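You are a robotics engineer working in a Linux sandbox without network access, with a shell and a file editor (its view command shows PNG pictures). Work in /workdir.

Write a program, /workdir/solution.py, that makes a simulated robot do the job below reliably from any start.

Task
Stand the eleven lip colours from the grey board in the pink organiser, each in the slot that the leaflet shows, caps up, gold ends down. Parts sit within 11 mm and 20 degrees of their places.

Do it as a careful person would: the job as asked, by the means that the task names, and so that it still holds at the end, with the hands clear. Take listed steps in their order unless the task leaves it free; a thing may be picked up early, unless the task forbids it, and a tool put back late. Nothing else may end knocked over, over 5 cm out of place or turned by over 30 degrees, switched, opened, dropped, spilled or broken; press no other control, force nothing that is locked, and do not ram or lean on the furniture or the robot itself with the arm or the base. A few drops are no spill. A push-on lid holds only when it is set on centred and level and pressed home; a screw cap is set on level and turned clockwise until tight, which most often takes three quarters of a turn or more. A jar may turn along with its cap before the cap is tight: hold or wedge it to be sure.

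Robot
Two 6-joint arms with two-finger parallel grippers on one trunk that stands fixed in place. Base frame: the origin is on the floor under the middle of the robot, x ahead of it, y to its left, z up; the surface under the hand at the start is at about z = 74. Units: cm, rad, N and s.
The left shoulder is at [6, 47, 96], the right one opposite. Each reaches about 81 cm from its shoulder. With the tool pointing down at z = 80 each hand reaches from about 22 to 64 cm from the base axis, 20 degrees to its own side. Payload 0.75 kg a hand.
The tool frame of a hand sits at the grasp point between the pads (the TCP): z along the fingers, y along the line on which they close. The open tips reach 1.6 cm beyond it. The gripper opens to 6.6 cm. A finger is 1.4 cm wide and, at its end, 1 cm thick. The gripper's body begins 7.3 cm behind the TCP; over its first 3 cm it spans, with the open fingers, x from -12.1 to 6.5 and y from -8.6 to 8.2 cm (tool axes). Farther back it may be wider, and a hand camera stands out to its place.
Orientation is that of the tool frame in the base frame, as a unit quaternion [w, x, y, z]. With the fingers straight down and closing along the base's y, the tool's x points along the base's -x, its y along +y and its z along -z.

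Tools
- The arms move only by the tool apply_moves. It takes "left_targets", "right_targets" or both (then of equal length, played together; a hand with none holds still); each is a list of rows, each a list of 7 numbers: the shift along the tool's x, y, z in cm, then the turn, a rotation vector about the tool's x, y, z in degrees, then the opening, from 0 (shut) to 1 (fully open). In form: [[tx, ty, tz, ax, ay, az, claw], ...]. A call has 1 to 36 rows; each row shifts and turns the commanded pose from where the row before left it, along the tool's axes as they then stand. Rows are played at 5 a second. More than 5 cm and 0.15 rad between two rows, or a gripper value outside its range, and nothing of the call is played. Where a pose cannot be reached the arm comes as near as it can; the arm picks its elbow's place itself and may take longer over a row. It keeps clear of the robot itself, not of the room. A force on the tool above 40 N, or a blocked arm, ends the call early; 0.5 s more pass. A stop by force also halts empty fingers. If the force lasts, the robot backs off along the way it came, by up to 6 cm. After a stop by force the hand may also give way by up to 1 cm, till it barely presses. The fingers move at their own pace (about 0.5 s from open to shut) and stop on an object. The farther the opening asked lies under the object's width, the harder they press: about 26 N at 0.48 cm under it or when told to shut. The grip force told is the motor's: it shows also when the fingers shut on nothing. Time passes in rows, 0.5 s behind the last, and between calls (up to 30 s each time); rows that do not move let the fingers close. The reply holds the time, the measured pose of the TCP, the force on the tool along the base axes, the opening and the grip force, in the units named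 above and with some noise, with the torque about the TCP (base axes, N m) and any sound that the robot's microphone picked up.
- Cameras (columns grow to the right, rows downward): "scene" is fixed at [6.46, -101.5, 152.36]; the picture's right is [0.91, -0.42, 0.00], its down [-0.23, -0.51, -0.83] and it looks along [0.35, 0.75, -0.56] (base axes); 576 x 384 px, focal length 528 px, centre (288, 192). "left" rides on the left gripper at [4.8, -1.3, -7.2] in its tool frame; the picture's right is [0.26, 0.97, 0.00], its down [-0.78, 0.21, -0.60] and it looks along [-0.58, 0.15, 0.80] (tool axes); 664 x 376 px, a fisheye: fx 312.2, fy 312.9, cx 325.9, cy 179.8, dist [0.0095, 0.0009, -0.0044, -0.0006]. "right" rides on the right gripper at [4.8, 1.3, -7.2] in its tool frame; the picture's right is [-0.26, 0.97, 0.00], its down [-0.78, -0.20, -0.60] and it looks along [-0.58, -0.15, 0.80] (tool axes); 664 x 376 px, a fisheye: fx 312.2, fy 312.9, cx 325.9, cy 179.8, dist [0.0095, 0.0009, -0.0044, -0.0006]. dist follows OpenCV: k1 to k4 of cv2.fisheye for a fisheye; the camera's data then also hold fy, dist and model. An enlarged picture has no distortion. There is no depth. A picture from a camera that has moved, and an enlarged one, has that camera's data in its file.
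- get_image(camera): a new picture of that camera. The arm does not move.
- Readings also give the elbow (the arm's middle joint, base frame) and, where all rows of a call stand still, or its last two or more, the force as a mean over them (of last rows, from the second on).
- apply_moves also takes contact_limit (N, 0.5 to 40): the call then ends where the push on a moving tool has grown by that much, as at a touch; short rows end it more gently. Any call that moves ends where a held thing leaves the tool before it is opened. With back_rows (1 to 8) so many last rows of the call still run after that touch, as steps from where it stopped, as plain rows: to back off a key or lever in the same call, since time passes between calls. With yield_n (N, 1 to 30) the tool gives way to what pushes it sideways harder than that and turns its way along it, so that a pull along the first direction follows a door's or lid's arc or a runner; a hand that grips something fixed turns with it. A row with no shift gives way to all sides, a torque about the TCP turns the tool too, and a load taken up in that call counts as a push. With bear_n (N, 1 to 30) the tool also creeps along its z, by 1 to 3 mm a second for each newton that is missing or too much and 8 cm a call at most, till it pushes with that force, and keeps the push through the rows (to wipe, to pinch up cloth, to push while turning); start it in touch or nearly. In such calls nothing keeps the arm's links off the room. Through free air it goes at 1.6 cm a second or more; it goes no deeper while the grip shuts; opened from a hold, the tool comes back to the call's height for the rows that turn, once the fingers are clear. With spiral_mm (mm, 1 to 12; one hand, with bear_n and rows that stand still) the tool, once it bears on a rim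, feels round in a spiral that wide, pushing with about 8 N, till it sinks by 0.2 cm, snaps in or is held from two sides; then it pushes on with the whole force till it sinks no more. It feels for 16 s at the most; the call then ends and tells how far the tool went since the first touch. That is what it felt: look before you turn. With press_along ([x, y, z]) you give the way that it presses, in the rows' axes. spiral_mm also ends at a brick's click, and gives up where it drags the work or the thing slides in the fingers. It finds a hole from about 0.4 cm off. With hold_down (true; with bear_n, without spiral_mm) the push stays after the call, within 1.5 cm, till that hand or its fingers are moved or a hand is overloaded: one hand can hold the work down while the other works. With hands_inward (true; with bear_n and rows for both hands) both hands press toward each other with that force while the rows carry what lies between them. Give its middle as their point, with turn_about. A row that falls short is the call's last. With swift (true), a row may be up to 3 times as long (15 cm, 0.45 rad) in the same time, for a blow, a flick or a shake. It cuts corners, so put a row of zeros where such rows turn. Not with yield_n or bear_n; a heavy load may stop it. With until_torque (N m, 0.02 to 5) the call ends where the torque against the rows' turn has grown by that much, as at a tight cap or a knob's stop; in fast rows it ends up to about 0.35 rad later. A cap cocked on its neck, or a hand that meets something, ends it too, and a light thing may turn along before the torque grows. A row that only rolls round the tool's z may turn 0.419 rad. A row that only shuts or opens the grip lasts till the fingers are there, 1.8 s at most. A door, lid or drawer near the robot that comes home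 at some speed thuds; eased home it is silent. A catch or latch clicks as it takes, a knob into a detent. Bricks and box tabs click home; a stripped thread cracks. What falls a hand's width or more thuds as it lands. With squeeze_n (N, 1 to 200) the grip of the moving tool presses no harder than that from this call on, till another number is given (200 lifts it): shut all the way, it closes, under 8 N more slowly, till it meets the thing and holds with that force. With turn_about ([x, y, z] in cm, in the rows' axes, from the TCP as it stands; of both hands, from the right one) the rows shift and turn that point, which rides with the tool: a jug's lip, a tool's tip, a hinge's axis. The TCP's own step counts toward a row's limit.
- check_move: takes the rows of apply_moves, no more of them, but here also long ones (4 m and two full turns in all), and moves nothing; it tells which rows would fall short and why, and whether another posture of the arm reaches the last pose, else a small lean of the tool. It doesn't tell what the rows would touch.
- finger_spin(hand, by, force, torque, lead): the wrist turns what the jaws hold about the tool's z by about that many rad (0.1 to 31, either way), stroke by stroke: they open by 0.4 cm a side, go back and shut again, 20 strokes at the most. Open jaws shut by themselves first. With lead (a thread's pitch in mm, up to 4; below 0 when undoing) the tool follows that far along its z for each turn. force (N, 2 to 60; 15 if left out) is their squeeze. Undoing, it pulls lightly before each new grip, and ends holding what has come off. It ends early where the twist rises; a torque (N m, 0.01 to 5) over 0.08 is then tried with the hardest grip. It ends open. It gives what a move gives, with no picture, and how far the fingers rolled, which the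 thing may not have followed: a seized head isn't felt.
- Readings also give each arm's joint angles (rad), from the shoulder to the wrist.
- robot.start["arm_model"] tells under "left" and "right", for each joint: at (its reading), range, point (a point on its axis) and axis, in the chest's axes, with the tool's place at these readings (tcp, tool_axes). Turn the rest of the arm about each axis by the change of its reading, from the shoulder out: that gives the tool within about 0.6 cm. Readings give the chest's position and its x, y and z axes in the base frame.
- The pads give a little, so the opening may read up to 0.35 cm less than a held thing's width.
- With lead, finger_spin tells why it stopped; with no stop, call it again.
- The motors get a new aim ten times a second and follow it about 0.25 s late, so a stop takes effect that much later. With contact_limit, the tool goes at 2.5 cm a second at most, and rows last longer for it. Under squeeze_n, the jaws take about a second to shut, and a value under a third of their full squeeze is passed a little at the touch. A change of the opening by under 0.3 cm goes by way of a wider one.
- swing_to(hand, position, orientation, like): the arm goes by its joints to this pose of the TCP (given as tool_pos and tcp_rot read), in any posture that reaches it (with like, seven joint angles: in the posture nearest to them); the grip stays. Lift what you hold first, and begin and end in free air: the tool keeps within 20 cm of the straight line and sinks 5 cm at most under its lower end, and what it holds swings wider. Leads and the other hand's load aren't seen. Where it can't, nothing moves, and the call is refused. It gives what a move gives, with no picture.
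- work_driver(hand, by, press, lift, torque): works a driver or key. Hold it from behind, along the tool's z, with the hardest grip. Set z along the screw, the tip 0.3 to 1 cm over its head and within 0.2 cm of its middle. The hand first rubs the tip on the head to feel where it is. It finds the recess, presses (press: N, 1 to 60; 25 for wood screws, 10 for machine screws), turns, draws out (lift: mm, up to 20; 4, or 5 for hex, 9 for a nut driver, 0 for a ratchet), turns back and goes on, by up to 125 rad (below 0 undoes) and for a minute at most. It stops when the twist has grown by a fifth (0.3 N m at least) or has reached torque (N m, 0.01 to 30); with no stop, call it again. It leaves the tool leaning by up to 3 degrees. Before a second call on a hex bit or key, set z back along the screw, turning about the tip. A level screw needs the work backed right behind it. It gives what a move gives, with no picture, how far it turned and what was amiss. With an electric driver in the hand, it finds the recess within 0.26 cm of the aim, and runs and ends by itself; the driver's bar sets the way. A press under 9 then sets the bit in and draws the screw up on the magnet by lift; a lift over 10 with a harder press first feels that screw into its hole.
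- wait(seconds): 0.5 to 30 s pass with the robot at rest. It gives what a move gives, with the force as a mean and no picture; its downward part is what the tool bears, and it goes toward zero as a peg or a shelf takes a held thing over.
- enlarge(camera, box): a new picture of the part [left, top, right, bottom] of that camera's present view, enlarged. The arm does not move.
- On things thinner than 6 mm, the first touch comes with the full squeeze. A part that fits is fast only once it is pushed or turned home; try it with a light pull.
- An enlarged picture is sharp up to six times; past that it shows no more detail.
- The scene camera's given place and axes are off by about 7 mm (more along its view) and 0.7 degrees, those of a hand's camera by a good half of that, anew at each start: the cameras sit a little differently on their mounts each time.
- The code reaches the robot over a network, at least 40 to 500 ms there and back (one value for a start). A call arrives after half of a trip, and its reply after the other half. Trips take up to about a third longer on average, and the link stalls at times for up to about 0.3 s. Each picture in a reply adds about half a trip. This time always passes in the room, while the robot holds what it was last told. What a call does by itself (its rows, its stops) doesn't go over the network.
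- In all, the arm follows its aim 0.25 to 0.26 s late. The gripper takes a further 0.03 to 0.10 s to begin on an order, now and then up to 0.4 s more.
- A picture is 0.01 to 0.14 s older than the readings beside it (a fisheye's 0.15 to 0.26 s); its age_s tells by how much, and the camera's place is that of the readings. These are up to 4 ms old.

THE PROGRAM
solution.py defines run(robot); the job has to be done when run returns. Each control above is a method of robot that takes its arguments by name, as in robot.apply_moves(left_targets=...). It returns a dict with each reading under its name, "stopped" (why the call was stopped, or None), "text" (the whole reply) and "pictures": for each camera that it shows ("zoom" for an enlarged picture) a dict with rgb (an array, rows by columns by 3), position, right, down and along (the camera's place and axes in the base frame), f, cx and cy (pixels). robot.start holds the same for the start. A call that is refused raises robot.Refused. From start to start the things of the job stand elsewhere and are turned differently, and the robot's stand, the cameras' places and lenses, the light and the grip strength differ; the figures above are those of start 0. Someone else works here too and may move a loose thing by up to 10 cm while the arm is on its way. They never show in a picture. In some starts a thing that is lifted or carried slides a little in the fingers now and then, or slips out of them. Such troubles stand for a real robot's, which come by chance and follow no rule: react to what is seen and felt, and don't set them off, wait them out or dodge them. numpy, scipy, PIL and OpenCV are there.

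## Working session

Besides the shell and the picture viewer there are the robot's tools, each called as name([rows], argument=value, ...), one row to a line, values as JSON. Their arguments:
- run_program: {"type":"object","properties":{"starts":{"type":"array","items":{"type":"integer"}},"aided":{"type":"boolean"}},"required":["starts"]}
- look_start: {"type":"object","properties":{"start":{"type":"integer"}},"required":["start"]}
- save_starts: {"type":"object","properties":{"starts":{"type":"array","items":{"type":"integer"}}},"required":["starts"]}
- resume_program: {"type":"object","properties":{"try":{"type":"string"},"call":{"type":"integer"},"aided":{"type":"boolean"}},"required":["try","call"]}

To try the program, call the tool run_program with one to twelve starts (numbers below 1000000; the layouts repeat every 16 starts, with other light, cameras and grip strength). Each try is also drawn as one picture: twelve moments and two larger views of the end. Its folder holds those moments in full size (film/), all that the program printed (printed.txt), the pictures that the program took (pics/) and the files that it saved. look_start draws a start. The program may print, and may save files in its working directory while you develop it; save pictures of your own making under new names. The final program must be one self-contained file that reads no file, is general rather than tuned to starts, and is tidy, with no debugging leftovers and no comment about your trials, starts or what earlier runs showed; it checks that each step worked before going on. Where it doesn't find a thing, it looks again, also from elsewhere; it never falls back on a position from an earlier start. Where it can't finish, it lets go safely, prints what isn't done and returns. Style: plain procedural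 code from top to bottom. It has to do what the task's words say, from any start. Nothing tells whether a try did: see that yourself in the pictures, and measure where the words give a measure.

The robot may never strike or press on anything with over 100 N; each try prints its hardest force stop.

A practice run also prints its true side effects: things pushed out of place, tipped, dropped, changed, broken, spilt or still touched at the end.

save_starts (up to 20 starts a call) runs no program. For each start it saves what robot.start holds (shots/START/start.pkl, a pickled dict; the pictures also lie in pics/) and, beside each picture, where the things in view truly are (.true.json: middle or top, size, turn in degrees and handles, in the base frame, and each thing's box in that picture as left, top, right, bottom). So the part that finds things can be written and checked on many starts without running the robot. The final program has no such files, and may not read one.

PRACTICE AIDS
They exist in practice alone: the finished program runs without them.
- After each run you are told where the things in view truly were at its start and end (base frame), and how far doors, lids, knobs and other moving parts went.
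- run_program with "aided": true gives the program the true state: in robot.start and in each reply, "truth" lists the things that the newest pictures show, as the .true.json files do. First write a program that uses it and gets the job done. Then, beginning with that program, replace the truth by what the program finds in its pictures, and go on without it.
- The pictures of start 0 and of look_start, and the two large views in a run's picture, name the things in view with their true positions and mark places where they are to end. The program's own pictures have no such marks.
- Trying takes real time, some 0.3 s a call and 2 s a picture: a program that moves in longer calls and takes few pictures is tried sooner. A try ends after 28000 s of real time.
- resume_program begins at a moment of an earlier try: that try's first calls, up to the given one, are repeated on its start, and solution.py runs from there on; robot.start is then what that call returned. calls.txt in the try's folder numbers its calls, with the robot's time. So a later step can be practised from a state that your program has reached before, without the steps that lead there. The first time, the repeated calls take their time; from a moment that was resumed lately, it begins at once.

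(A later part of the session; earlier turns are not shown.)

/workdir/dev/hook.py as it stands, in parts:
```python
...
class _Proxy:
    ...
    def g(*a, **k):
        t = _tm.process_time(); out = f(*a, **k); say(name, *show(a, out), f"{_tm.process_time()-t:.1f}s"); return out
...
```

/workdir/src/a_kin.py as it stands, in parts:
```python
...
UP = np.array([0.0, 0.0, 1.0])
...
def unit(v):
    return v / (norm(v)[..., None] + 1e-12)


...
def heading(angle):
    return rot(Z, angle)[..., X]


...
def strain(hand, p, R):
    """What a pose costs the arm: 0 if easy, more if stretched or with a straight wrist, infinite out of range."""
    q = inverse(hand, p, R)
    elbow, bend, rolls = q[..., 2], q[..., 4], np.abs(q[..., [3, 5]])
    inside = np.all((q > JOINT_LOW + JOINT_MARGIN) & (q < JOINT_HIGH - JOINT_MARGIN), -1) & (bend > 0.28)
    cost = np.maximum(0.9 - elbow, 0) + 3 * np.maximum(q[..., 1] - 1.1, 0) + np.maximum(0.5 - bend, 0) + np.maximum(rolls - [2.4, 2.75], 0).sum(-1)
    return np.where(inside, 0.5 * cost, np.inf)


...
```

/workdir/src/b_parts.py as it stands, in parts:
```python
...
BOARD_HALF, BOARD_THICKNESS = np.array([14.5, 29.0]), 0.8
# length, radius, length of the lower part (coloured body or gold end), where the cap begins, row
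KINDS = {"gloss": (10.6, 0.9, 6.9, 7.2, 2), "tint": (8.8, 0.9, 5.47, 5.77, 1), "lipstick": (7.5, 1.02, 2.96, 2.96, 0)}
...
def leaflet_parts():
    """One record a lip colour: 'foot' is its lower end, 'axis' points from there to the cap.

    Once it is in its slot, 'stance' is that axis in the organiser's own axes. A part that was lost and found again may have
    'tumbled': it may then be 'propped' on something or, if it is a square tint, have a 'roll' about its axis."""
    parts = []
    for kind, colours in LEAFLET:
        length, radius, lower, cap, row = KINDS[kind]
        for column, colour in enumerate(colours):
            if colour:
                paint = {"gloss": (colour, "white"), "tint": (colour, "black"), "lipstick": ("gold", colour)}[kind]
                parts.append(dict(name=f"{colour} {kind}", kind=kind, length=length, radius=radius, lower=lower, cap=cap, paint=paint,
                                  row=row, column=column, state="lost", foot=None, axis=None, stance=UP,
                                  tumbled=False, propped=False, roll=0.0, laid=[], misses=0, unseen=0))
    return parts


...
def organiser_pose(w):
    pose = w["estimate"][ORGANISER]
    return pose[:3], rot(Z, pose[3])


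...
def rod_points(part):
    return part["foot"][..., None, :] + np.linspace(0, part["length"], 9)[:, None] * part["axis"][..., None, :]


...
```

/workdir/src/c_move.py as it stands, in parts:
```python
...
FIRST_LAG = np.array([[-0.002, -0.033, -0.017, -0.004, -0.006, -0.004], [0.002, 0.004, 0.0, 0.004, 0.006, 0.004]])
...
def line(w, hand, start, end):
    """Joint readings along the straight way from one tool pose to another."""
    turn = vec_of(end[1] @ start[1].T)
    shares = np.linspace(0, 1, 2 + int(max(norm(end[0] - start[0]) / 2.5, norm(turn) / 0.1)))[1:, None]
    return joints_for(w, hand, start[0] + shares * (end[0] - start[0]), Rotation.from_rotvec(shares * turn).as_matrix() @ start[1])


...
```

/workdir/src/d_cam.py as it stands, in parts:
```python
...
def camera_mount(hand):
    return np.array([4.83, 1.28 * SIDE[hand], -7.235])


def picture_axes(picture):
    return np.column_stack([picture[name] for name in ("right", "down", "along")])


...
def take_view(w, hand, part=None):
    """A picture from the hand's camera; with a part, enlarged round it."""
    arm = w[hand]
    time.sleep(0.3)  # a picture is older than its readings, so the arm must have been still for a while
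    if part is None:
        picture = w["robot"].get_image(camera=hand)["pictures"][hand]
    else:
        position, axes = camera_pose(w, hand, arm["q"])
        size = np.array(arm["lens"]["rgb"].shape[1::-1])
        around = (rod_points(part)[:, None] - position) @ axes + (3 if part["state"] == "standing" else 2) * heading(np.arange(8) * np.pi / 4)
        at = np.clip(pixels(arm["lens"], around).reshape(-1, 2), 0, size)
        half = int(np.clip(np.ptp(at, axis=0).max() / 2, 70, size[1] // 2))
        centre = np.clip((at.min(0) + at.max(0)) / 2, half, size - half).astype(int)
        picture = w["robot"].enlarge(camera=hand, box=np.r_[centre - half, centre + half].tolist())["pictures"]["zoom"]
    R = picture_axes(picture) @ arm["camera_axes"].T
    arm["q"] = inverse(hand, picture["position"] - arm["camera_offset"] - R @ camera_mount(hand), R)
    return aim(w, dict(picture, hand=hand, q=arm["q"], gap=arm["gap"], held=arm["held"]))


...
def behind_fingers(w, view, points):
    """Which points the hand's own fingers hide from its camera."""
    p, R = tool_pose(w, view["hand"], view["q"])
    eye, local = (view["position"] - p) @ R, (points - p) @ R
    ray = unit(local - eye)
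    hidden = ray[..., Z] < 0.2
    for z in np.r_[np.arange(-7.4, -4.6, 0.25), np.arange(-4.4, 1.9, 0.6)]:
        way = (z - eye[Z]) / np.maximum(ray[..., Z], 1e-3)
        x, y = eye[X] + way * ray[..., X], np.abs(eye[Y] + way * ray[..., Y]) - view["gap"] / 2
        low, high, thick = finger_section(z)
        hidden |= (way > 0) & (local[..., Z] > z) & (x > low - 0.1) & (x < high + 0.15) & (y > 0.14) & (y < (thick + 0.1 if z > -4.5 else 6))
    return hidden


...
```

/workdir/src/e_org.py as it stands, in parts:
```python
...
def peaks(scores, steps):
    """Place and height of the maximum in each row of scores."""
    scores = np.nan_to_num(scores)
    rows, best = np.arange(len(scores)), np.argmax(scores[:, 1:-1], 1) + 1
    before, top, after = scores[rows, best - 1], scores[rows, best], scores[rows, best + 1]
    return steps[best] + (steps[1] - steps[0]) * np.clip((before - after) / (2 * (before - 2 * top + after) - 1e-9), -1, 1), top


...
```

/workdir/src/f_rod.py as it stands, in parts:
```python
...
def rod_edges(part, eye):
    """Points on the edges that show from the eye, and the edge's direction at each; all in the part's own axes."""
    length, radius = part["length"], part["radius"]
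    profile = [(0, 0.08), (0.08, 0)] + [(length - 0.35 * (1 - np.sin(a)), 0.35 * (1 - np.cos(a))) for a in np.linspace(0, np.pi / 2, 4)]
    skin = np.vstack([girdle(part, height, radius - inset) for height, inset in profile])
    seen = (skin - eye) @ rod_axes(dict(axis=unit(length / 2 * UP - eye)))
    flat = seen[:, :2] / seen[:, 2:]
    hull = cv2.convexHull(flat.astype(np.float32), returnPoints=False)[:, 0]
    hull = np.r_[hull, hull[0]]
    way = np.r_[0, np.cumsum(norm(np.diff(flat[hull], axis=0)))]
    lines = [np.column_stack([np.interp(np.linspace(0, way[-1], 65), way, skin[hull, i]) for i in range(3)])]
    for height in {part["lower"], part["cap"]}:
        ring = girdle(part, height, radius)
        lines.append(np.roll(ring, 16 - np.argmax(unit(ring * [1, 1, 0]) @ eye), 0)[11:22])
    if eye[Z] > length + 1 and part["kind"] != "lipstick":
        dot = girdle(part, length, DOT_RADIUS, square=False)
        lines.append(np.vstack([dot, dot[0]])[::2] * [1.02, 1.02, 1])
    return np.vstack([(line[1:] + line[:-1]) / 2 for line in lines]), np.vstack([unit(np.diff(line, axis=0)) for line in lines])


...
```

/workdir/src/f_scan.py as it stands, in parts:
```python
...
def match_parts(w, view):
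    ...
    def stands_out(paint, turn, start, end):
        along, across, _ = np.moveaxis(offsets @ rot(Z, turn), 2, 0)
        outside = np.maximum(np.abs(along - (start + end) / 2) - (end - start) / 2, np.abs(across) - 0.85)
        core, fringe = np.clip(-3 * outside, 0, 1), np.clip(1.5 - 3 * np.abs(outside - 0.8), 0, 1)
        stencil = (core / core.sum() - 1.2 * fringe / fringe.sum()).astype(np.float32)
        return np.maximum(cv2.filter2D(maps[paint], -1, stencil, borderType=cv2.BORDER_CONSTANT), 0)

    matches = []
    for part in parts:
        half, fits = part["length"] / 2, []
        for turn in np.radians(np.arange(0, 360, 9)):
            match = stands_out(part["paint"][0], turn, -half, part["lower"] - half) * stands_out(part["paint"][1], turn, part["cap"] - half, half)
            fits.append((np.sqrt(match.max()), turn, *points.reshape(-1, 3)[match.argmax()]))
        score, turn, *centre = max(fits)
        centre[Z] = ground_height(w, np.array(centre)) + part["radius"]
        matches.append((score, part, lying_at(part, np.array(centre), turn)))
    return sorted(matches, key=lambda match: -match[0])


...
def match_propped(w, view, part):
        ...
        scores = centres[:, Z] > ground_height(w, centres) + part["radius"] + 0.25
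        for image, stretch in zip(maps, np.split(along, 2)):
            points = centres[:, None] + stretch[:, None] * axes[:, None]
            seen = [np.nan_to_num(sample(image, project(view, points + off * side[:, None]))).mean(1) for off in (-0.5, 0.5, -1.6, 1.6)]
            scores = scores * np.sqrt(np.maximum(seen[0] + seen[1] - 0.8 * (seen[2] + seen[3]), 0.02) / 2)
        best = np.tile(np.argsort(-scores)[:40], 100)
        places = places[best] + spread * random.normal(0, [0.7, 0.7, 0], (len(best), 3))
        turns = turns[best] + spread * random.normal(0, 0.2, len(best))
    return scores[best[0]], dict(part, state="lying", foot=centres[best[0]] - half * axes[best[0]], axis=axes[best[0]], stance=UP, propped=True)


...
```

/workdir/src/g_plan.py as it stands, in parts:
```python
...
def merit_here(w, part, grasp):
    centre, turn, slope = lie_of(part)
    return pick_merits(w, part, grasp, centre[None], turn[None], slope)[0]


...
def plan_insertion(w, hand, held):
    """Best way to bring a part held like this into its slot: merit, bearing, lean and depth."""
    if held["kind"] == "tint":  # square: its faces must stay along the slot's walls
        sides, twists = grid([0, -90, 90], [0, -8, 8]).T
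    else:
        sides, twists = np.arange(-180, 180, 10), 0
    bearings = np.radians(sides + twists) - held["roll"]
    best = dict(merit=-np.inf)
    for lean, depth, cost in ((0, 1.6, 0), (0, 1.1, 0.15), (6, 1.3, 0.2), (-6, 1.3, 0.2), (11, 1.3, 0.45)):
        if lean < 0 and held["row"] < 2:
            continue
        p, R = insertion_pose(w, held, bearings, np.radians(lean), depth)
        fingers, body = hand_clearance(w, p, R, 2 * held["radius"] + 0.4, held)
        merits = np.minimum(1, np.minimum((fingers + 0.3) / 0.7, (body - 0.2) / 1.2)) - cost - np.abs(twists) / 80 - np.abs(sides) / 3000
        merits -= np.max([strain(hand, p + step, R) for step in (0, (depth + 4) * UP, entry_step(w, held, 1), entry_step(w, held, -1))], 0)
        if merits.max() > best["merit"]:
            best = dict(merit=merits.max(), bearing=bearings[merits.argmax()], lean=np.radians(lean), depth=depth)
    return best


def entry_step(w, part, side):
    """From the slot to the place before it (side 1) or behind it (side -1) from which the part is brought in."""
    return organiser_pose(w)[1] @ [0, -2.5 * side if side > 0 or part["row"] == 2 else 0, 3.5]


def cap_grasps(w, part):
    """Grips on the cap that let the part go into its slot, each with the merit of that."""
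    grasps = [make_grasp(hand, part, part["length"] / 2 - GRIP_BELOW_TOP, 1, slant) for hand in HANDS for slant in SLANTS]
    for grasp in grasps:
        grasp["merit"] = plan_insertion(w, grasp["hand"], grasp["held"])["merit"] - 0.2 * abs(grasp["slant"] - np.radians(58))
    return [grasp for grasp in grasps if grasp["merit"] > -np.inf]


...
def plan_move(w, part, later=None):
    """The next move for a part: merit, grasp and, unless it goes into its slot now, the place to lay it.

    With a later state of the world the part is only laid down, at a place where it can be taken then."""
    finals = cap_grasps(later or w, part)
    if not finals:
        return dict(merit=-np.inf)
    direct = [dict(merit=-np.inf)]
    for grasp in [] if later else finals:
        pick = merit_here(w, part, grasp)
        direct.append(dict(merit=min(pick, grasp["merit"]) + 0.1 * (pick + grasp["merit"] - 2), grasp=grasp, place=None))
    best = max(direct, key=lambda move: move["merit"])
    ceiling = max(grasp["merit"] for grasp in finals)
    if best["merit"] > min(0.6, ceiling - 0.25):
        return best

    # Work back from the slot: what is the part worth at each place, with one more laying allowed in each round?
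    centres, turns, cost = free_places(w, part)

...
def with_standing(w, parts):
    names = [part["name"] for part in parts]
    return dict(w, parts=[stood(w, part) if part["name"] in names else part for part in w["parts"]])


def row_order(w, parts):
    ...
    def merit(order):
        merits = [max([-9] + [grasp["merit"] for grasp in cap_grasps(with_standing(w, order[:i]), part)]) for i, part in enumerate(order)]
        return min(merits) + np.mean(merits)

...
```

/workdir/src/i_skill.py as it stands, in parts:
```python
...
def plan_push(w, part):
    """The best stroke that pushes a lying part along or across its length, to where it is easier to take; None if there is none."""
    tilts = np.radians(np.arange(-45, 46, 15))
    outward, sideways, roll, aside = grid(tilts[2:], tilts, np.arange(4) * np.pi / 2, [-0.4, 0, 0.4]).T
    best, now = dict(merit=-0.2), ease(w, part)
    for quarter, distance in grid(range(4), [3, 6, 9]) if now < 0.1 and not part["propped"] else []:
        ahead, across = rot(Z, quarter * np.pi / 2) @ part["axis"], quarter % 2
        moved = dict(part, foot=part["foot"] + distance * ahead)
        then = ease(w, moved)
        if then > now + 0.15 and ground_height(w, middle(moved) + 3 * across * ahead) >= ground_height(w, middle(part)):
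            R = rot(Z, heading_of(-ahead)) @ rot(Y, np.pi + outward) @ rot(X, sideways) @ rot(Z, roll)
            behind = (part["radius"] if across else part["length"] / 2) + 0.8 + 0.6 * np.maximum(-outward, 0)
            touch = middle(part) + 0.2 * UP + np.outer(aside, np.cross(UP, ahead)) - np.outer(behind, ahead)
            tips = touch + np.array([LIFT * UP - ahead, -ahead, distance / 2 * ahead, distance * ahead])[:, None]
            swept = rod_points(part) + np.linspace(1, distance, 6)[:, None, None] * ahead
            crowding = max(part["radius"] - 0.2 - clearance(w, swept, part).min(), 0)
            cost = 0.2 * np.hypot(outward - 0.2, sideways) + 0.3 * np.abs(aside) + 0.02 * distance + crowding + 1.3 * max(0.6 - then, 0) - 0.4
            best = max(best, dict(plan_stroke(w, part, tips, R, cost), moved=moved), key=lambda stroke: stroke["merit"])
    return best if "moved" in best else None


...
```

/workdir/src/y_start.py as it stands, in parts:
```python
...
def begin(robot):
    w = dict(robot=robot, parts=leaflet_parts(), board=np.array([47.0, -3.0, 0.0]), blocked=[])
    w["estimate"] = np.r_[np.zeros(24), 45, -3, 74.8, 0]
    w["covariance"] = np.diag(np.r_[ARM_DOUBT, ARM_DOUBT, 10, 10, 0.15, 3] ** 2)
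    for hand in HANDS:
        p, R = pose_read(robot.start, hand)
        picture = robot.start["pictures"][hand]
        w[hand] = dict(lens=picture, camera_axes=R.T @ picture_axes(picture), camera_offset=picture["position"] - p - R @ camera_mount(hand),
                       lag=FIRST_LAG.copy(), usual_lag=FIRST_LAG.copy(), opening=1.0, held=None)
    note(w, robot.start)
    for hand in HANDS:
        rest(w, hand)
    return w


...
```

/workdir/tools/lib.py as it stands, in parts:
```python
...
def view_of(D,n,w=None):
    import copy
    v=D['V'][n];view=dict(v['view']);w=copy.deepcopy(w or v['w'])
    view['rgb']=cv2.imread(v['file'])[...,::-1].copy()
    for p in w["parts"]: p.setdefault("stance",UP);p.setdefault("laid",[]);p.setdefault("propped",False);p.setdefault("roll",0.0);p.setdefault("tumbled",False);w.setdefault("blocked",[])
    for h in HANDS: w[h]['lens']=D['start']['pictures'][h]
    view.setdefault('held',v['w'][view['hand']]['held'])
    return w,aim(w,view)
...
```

```bash
cd /workdir && for x in "65 190 250" "74 195 235" "77 195 230" "77 370 400"; do set -- $x; echo "== $1"; awk -v a=$2 -v b=$3 '{n=substr($1,2)+0; if(n>=a&&n<=b)print}' runs/020_start$1/log.txt | grep -v "nudge\|fit_organiser" | cut -c1-170 | head -22; done
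```

```text
== 65
[190] rims_in_place True 0.0s
[191] fit_rod blue tint held 0.73 top [0.   0.01 0.  ] foot [-0.    0.04  0.  ] T [0.09 0.07 0.  ] 0.5s
[197] fit_rod blue tint held 0.72 top [ 0.01  0.   -0.01] foot [ 0.   -0.01 -0.01] T [ 0.08 -0.03 -0.05] 0.4s
[197] lower_into_slot True 0.5s
[198] set_gap right 2.41 2.39 0.0s
[200] fit_rod blue tint standing 0.66 top [ 0.03 -0.09 -0.05] foot [-0.05 -0.03 -0.05] T [ 0.04  0.01 -0.05] 0.4s
[200] stands blue tint True [ 0.   -0.01] 0.4s
[200] make_move ===== blue tint standing 6.1s
[200] plan_move orange tint  0.4 left 120.0 [ 37.69  11.5  195.  ] 3.6s
[202] set_gap left 3.4 3.47 0.0s
[204] fit_rod orange tint lying 0.16 top [1.18 0.14 1.  ] foot [0.46 0.12 1.03] T [-4.42 -1.05  0.14] 0.5s
[204] pick orange tint False lost 0.5s
[204] make_move ===== orange tint lost 0.5s
[205] set_gap left 6.6 6.6 0.0s
[207] match_propped orange tint 0.24 0.8s
[207] fit_rod orange tint lying 0.7 top [ 0.67 -0.   -0.61] foot [-0.29  0.   -0.56] T [-0.02 -0.04 -0.  ] 0.4s
[207] scan lost: [] doubtful 0 1.5s
[207] plan_move orange tint  0.04 left 105.0 [ 37.69  11.5  195.  ] 4.2s
[207] plan_push orange tint None 0.4s
[208] set_gap left 4.27 4.3 0.0s
[210] fit_rod orange tint lying-roll22 0.66 top [0.15 0.02 0.05] foot [0.09 0.02 0.05] T [0.05 0.06 0.02] 1.2s
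[214] set_gap left 0 1.65 0.0s
== 74
[197] set_gap right 0 1.67 0.0s
[198] pick teal tint True held 0.4s
[204] set_gap right 3.4 3.38 0.0s
[205] make_move ===== teal tint lying 0.4s
[205] plan_move teal tint  0.66 left 65.0 None 0.1s
[207] set_gap left 3.4 3.38 0.0s
[209] fit_rod teal tint lying 0.11 top [0.77 0.01 0.77] foot [ 0.74 -0.01  0.77] T [-4.15  9.46  0.  ] 0.5s
[209] pick teal tint False lost 0.6s
[209] make_move ===== teal tint lost 0.6s
[211] set_gap right 6.6 6.6 0.0s
[213] match_propped teal tint 0.53 0.7s
[213] fit_rod teal tint lying 0.68 top [0.22 0.   0.04] foot [-0.23 -0.    0.05] T [ 0.11 -0.03  0.  ] 0.5s
[213] fit_rod teal tint lying-propped 0.51 top [-0.03 -1.42 -0.65] foot [ 0.01  0.26 -0.49] T [ 1.87 -2.91 -0.32] 0.3s
[213] scan lost: [] doubtful 1 1.7s
[213] plan_move teal tint  0.55 right 60.0 [ 38.    -8.64 105.  ] 4.0s
[214] set_gap right 3.4 3.38 0.0s
[216] fit_rod teal tint lying 0.73 top [ 0.01  0.07 -0.08] foot [-0.06  0.09 -0.08] T [ 0.17 -0.08  0.08] 2.0s
[220] set_gap right 0 1.68 0.0s
[221] pick teal tint True held 2.0s
[227] set_gap right 3.4 3.41 0.0s
[228] make_move ===== teal tint lying 2.1s
[228] plan_move teal tint  0.55 left 120.0 [ 37.97  -6.64 105.  ] 3.9s
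== 77
[197] fit_rod teal tint held 0.7 top [ 0.   -0.03  0.02] foot [ 0.   -0.02  0.02] T [-0.03 -0.06 -0.02] 0.4s
[197] lower_into_slot True 0.4s
[198] set_gap right 2.39 2.37 0.0s
[200] fit_rod teal tint standing 0.73 top [-0.18  0.15  0.02] foot [-0.05 -0.03  0.02] T [ 0.   -0.03  0.02] 0.3s
[200] stands teal tint True [-0.03  0.02] 0.3s
[200] make_move ===== teal tint standing 2.4s
[200] plan_move pink tint  0.23 left 60.0 [ 55.14  -1.54 285.  ] 3.8s
[202] set_gap left 4.27 4.24 0.0s
[204] fit_rod pink tint lying 0.75 top [0.06 0.1  0.  ] foot [-0.09  0.1   0.  ] T [0.1  0.01 0.1 ] 0.4s
[208] set_gap left 0 1.7 0.0s
[209] pick pink tint False lost 0.4s
[209] make_move ===== pink tint lost 0.4s
[210] set_gap left 6.6 6.63 0.0s
[212] match_propped pink tint 0.46 0.6s
[212] fit_rod pink tint lying 0.73 top [-0.35  0.   -0.23] foot [ 0.33  0.   -0.2 ] T [-0.01 -0.1   0.  ] 0.4s
[212] fit_rod pink tint lying-propped 0.21 top [ 0.52 -0.27 -0.39] foot [-0.7   0.47 -0.27] T [-2.01  2.6   0.78] 0.4s
[212] scan lost: [] doubtful 1 1.5s
[212] plan_move pink tint  0.3 left 60.0 [ 55.14  -1.54 285.  ] 3.3s
[213] set_gap left 3.4 3.39 0.0s
[215] fit_rod pink tint lying 0.75 top [0.09 0.12 0.04] foot [0.08 0.11 0.04] T [ 0.06 -0.03  0.11] 1.8s
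[219] set_gap left 0 1.67 0.0s
[220] pick pink tint True held 1.8s
== 77
[370] set_gap left 0 1.93 0.0s
[371] pick black lipstick True held 0.4s
[377] set_gap left 3.4 3.4 0.0s
[378] make_move ===== black lipstick lying 0.4s
[378] plan_move black lipstick  0.98 right 55.0 None 0.2s
[380] set_gap right 3.4 3.38 0.0s
[382] fit_rod black lipstick lying 0.1 top [-0.77  0.2   0.19] foot [-1.05  0.2   0.19] T [ 1.46 10.42  0.22] 0.4s
[382] fit_rod black lipstick lying-propped 0.15 top [-0.7   1.15 -0.09] foot [-1.07  0.06 -0.  ] T [ 1.64 10.57  0.63] 0.4s
[382] pick black lipstick False lost 0.9s
[382] make_move ===== black lipstick lost 0.9s
[384] set_gap left 6.6 6.58 0.0s
[386] match_propped black lipstick 0.09 0.6s
[386] fit_rod black lipstick lying 0.1 top [ 0.3 -0.   0. ] foot [-1.61  0.    0.25] T [-11.3   11.67  -0.78] 0.3s
[386] fit_rod black lipstick lying-propped 0.34 top [-0.43  0.43  0.63] foot [ 2.25 -0.76  1.23] T [-9.54 11.66 -0.94] 0.3s
[386] scan lost: ['black lipstick'] doubtful 0 1.4s
[388] set_gap right 6.6 6.59 0.0s
[390] match_propped black lipstick 0.55 0.6s
[390] fit_rod black lipstick lying-propped 0.15 top [-0.7  -0.84 -0.  ] foot [0.14 1.14 0.31] T [  2.61 -37.92   1.74] 0.3s
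[390] scan lost: ['black lipstick'] doubtful 1 1.1s
[392] match_propped black lipstick 0.26 0.6s
[392] fit_rod black lipstick lying-propped 0.12 top [-0.36  0.09 -0.94] foot [-0.69 -0.54 -0.91] T [  6.45 -36.34   1.2 ] 0.2s
[392] scan lost: ['black lipstick'] doubtful 0 1.0s
```

```bash
cd /workdir && cat > tools/unused.py <<'E'
import ast,re,glob
src=''.join(open(f).read() for f in sorted(glob.glob('/workdir/src/*.py')))
t=ast.parse(src)
names=[n.name for n in t.body if isinstance(n,ast.FunctionDef)]
for n in t.body:
    if isinstance(n,ast.Assign):
        for x in ast.walk(n.targets[0]):
            if isinstance(x,ast.Name): names.append(x.id)
used=[x.id for x in ast.walk(t) if isinstance(x,ast.Name) and isinstance(x.ctx,ast.Load)]
print('unused top',[n for n in names if n not in used])
import builtins
for f in t.body:
    if isinstance(f,ast.FunctionDef):
        st={x.id for x in ast.walk(f) if isinstance(x,ast.Name) and isinstance(x.ctx,ast.Store)}|{a.arg for g in ast.walk(f) if isinstance(g,(ast.FunctionDef,ast.Lambda)) for a in g.args.args}|{g.name for g in ast.walk(f) if isinstance(g,ast.FunctionDef) and g is not f}|{g.name for g in ast.walk(f) if isinstance(g,ast.ExceptHandler) and g.name}
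        ld={x.id for x in ast.walk(f) if isinstance(x,ast.Name) and isinstance(x.ctx,ast.Load)}
        if st-ld-{'_'}: print(f.name,'unused',st-ld-{'_'})
        u=ld-st-set(names)-set(dir(builtins))-{'np','cv2','time','Rotation'}
        if u: print(f.name,'UNDEFINED',u)
        if st&set(names): print(f.name,'shadows',st&set(names))
print('longest line',max(map(len,src.split('\n'))), sum(len(l)>140 for l in src.split('\n')))
E
python tools/unused.py
```

```text
unused top ['run']
grid UNDEFINED {'axes'}
leaflet_parts shadows {'lower'}
peaks shadows {'top'}
rod_edges shadows {'line'}
plan_move shadows {'pick'}
longest line 147 7
```

```bash
cd /workdir && python - <<'E'
def sub(p,a,b,n=1):
    s=open(p).read(); assert s.count(a)>=1,(p,a); open(p,'w').write(s.replace(a,b))
sub('src/g_plan.py','''    best = dict(merit=-np.inf)
    for lean, depth, cost in''','''    entries = np.array([(0, 0, 0), (0, -2.5, 3.5), (0, 2.5 * (held["row"] == 2), 3.5)]) @ organiser_pose(w)[1].T
    best = dict(merit=-np.inf)
    for lean, depth, cost in''')
sub('src/g_plan.py','''for step in (0, (depth + 4) * UP, entry_step(w, held, 1), entry_step(w, held, -1))], 0)''','''for step in (*entries, (depth + 4) * UP)], 0)  # it must also get there and back''')
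sub('src/g_plan.py','''def entry_step(w, part, side):
    """From the slot to the place before it (side 1) or behind it (side -1) from which the part is brought in."""
    return organiser_pose(w)[1] @ [0, -2.5 * side if side > 0 or part["row"] == 2 else 0, 3.5]


''','')
sub('src/g_plan.py','''        pick = merit_here(w, part, grasp)
        direct.append(dict(merit=min(pick, grasp["merit"]) + 0.1 * (pick + grasp["merit"] - 2), grasp=grasp, place=None))''','''        here = merit_here(w, part, grasp)
        direct.append(dict(merit=min(here, grasp["merit"]) + 0.1 * (here + grasp["merit"] - 2), grasp=grasp, place=None))''')
sub('src/b_parts.py','''        length, radius, lower, cap, row = KINDS[kind]''','''        length, radius, body, cap, row = KINDS[kind]''')
sub('src/b_parts.py','''lower=lower, cap=cap''','''body=body, cap=cap''')
sub('src/b_parts.py','''# length, radius, length of the lower part (coloured body or gold end), where the cap begins, row''','''# length, radius, length of the body (coloured, or the gold end), where the cap begins, row''')
for p in ('src/f_rod.py','src/f_scan.py'): sub(p,'part["lower"]','part["body"]')
sub('src/e_org.py','''    before, top, after = scores[rows, best - 1], scores[rows, best], scores[rows, best + 1]
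    return steps[best] + (steps[1] - steps[0]) * np.clip((before - after) / (2 * (before - 2 * top + after) - 1e-9), -1, 1), top''','''    before, peak, after = scores[rows, best - 1], scores[rows, best], scores[rows, best + 1]
    return steps[best] + (steps[1] - steps[0]) * np.clip((before - after) / (2 * (before - 2 * peak + after) - 1e-9), -1, 1), peak''')
sub('src/f_rod.py','''    return np.vstack([(line[1:] + line[:-1]) / 2 for line in lines]), np.vstack([unit(np.diff(line, axis=0)) for line in lines])''','''    return np.vstack([(edge[1:] + edge[:-1]) / 2 for edge in edges]), np.vstack([unit(np.diff(edge, axis=0)) for edge in edges])''')
sub('src/f_rod.py','lines = [np.column','edges = [np.column')
sub('src/f_rod.py','lines.append','edges.append')
sub('tools/lib.py','p.setdefault("laid",[]);','p.setdefault("laid",[]);p.setdefault("body",p.get("lower"));')
E
grep -n '"lower"' src/* dev/*.py tools/*.py | cut -c1-140; python tools/unused.py; awk 'length>136{print FILENAME":"FNR": "length}' src/*.py
```

```text
tools/lib.py:14:    for p in w["parts"]: p.setdefault("stance",UP);p.setdefault("laid",[]);p.setdefault("body",p.get("lower"));p.setdefault(
unused top ['run']
grid UNDEFINED {'axes'}
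longest line 147 7
src/a_kin.py:104: 147
src/c_move.py:142: 137
src/d_cam.py:48: 142
src/d_cam.py:80: 141
src/f_scan.py:113: 145
src/f_scan.py:157: 144
src/g_plan.py:82: 137
src/g_plan.py:179: 138
src/i_skill.py:275: 142
src/y_start.py:11: 141
```

```bash
cd /workdir && python - <<'E'
def sub(p,a,b,n=1):
    s=open(p).read(); assert s.count(a)>=1,(p,a); open(p,'w').write(s.replace(a,b))
sub('src/a_kin.py','''    cost = np.maximum(0.9 - elbow, 0) + 3 * np.maximum(q[..., 1] - 1.1, 0) + np.maximum(0.5 - bend, 0) + np.maximum(rolls - [2.4, 2.75], 0).sum(-1)
    return np.where(inside, 0.5 * cost, np.inf)''','''    stretch = np.maximum(0.9 - elbow, 0) + 3 * np.maximum(q[..., 1] - 1.1, 0)
    wrist = np.maximum(0.5 - bend, 0) + np.maximum(rolls - [2.4, 2.75], 0).sum(-1)
    return np.where(inside, 0.5 * (stretch + wrist), np.inf)''')
sub('src/d_cam.py','''        around = (rod_points(part)[:, None] - position) @ axes + (3 if part["state"] == "standing" else 2) * heading(np.arange(8) * np.pi / 4)
''','''        margin = 3 if part["state"] == "standing" else 2
        around = (rod_points(part)[:, None] - position) @ axes + margin * heading(np.arange(8) * np.pi / 4)
''')
sub('src/d_cam.py','''        hidden |= (way > 0) & (local[..., Z] > z) & (x > low - 0.1) & (x < high + 0.15) & (y > 0.14) & (y < (thick + 0.1 if z > -4.5 else 6))
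''','''        in_finger = (x > low - 0.1) & (x < high + 0.15) & (y > 0.14) & (y < (thick + 0.1 if z > -4.5 else 6))
        hidden |= (way > 0) & (local[..., Z] > z) & in_finger
''')
sub('src/f_scan.py','''        half, fits = part["length"] / 2, []
''','''        (body_paint, cap_paint), half, fits = part["paint"], part["length"] / 2, []
''')
sub('src/f_scan.py','''stands_out(part["paint"][0], turn, -half, part["body"] - half) * stands_out(part["paint"][1], turn''','''stands_out(body_paint, turn, -half, part["body"] - half) * stands_out(cap_paint, turn''')
sub('src/f_scan.py','''    return scores[best[0]], dict(part, state="lying", foot=centres[best[0]] - half * axes[best[0]], axis=axes[best[0]], stance=UP, propped=True)''','''    score, centre, axis = scores[best[0]], centres[best[0]], axes[best[0]]
    return score, dict(part, state="lying", foot=centre - half * axis, axis=axis, stance=UP, propped=True)''')
sub('src/i_skill.py','''            cost = 0.2 * np.hypot(outward - 0.2, sideways) + 0.3 * np.abs(aside) + 0.02 * distance + crowding + 1.3 * max(0.6 - then, 0) - 0.4
''','''            awkwardness = 0.2 * np.hypot(outward - 0.2, sideways) + 0.3 * np.abs(aside)
            cost = awkwardness + 0.02 * distance + crowding + 1.3 * max(0.6 - then, 0) - 0.4
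''')
sub('src/y_start.py','''        w[hand] = dict(lens=picture, camera_axes=R.T @ picture_axes(picture), camera_offset=picture["position"] - p - R @ camera_mount(hand),
                       lag=FIRST_LAG.copy(), usual_lag=FIRST_LAG.copy(), opening=1.0, held=None)''','''        w[hand] = dict(lens=picture, lag=FIRST_LAG.copy(), usual_lag=FIRST_LAG.copy(), opening=1.0, held=None,
                       camera_axes=R.T @ picture_axes(picture), camera_offset=picture["position"] - p - R @ camera_mount(hand))''')
sub('src/g_plan.py','''        merits = np.minimum(1, np.minimum((fingers + 0.3) / 0.7, (body - 0.2) / 1.2)) - cost - np.abs(twists) / 80 - np.abs(sides) / 3000
        merits -= np.max([strain(hand, p + step, R) for step in (*entries, (depth + 4) * UP)], 0)  # it must also get there and back
''','''        room = np.minimum(1, np.minimum((fingers + 0.3) / 0.7, (body - 0.2) / 1.2))
        effort = np.max([strain(hand, p + step, R) for step in (*entries, (depth + 4) * UP)], 0)  # also on the way there and back
        merits = room - effort - cost - np.abs(twists) / 80 - np.abs(sides) / 3000
''')
sub('src/g_plan.py','''        merits = [max([-9] + [grasp["merit"] for grasp in cap_grasps(with_standing(w, order[:i]), part)]) for i, part in enumerate(order)]
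''','''        grasps = [cap_grasps(with_standing(w, order[:i]), part) for i, part in enumerate(order)]
        merits = [max((grasp["merit"] for grasp in some), default=-9) for some in grasps]
''')
E
python tools/unused.py; tools/build.sh dev
```

```text
unused top ['run']
grid UNDEFINED {'axes'}
longest line 137 0
1873 solution.py
```

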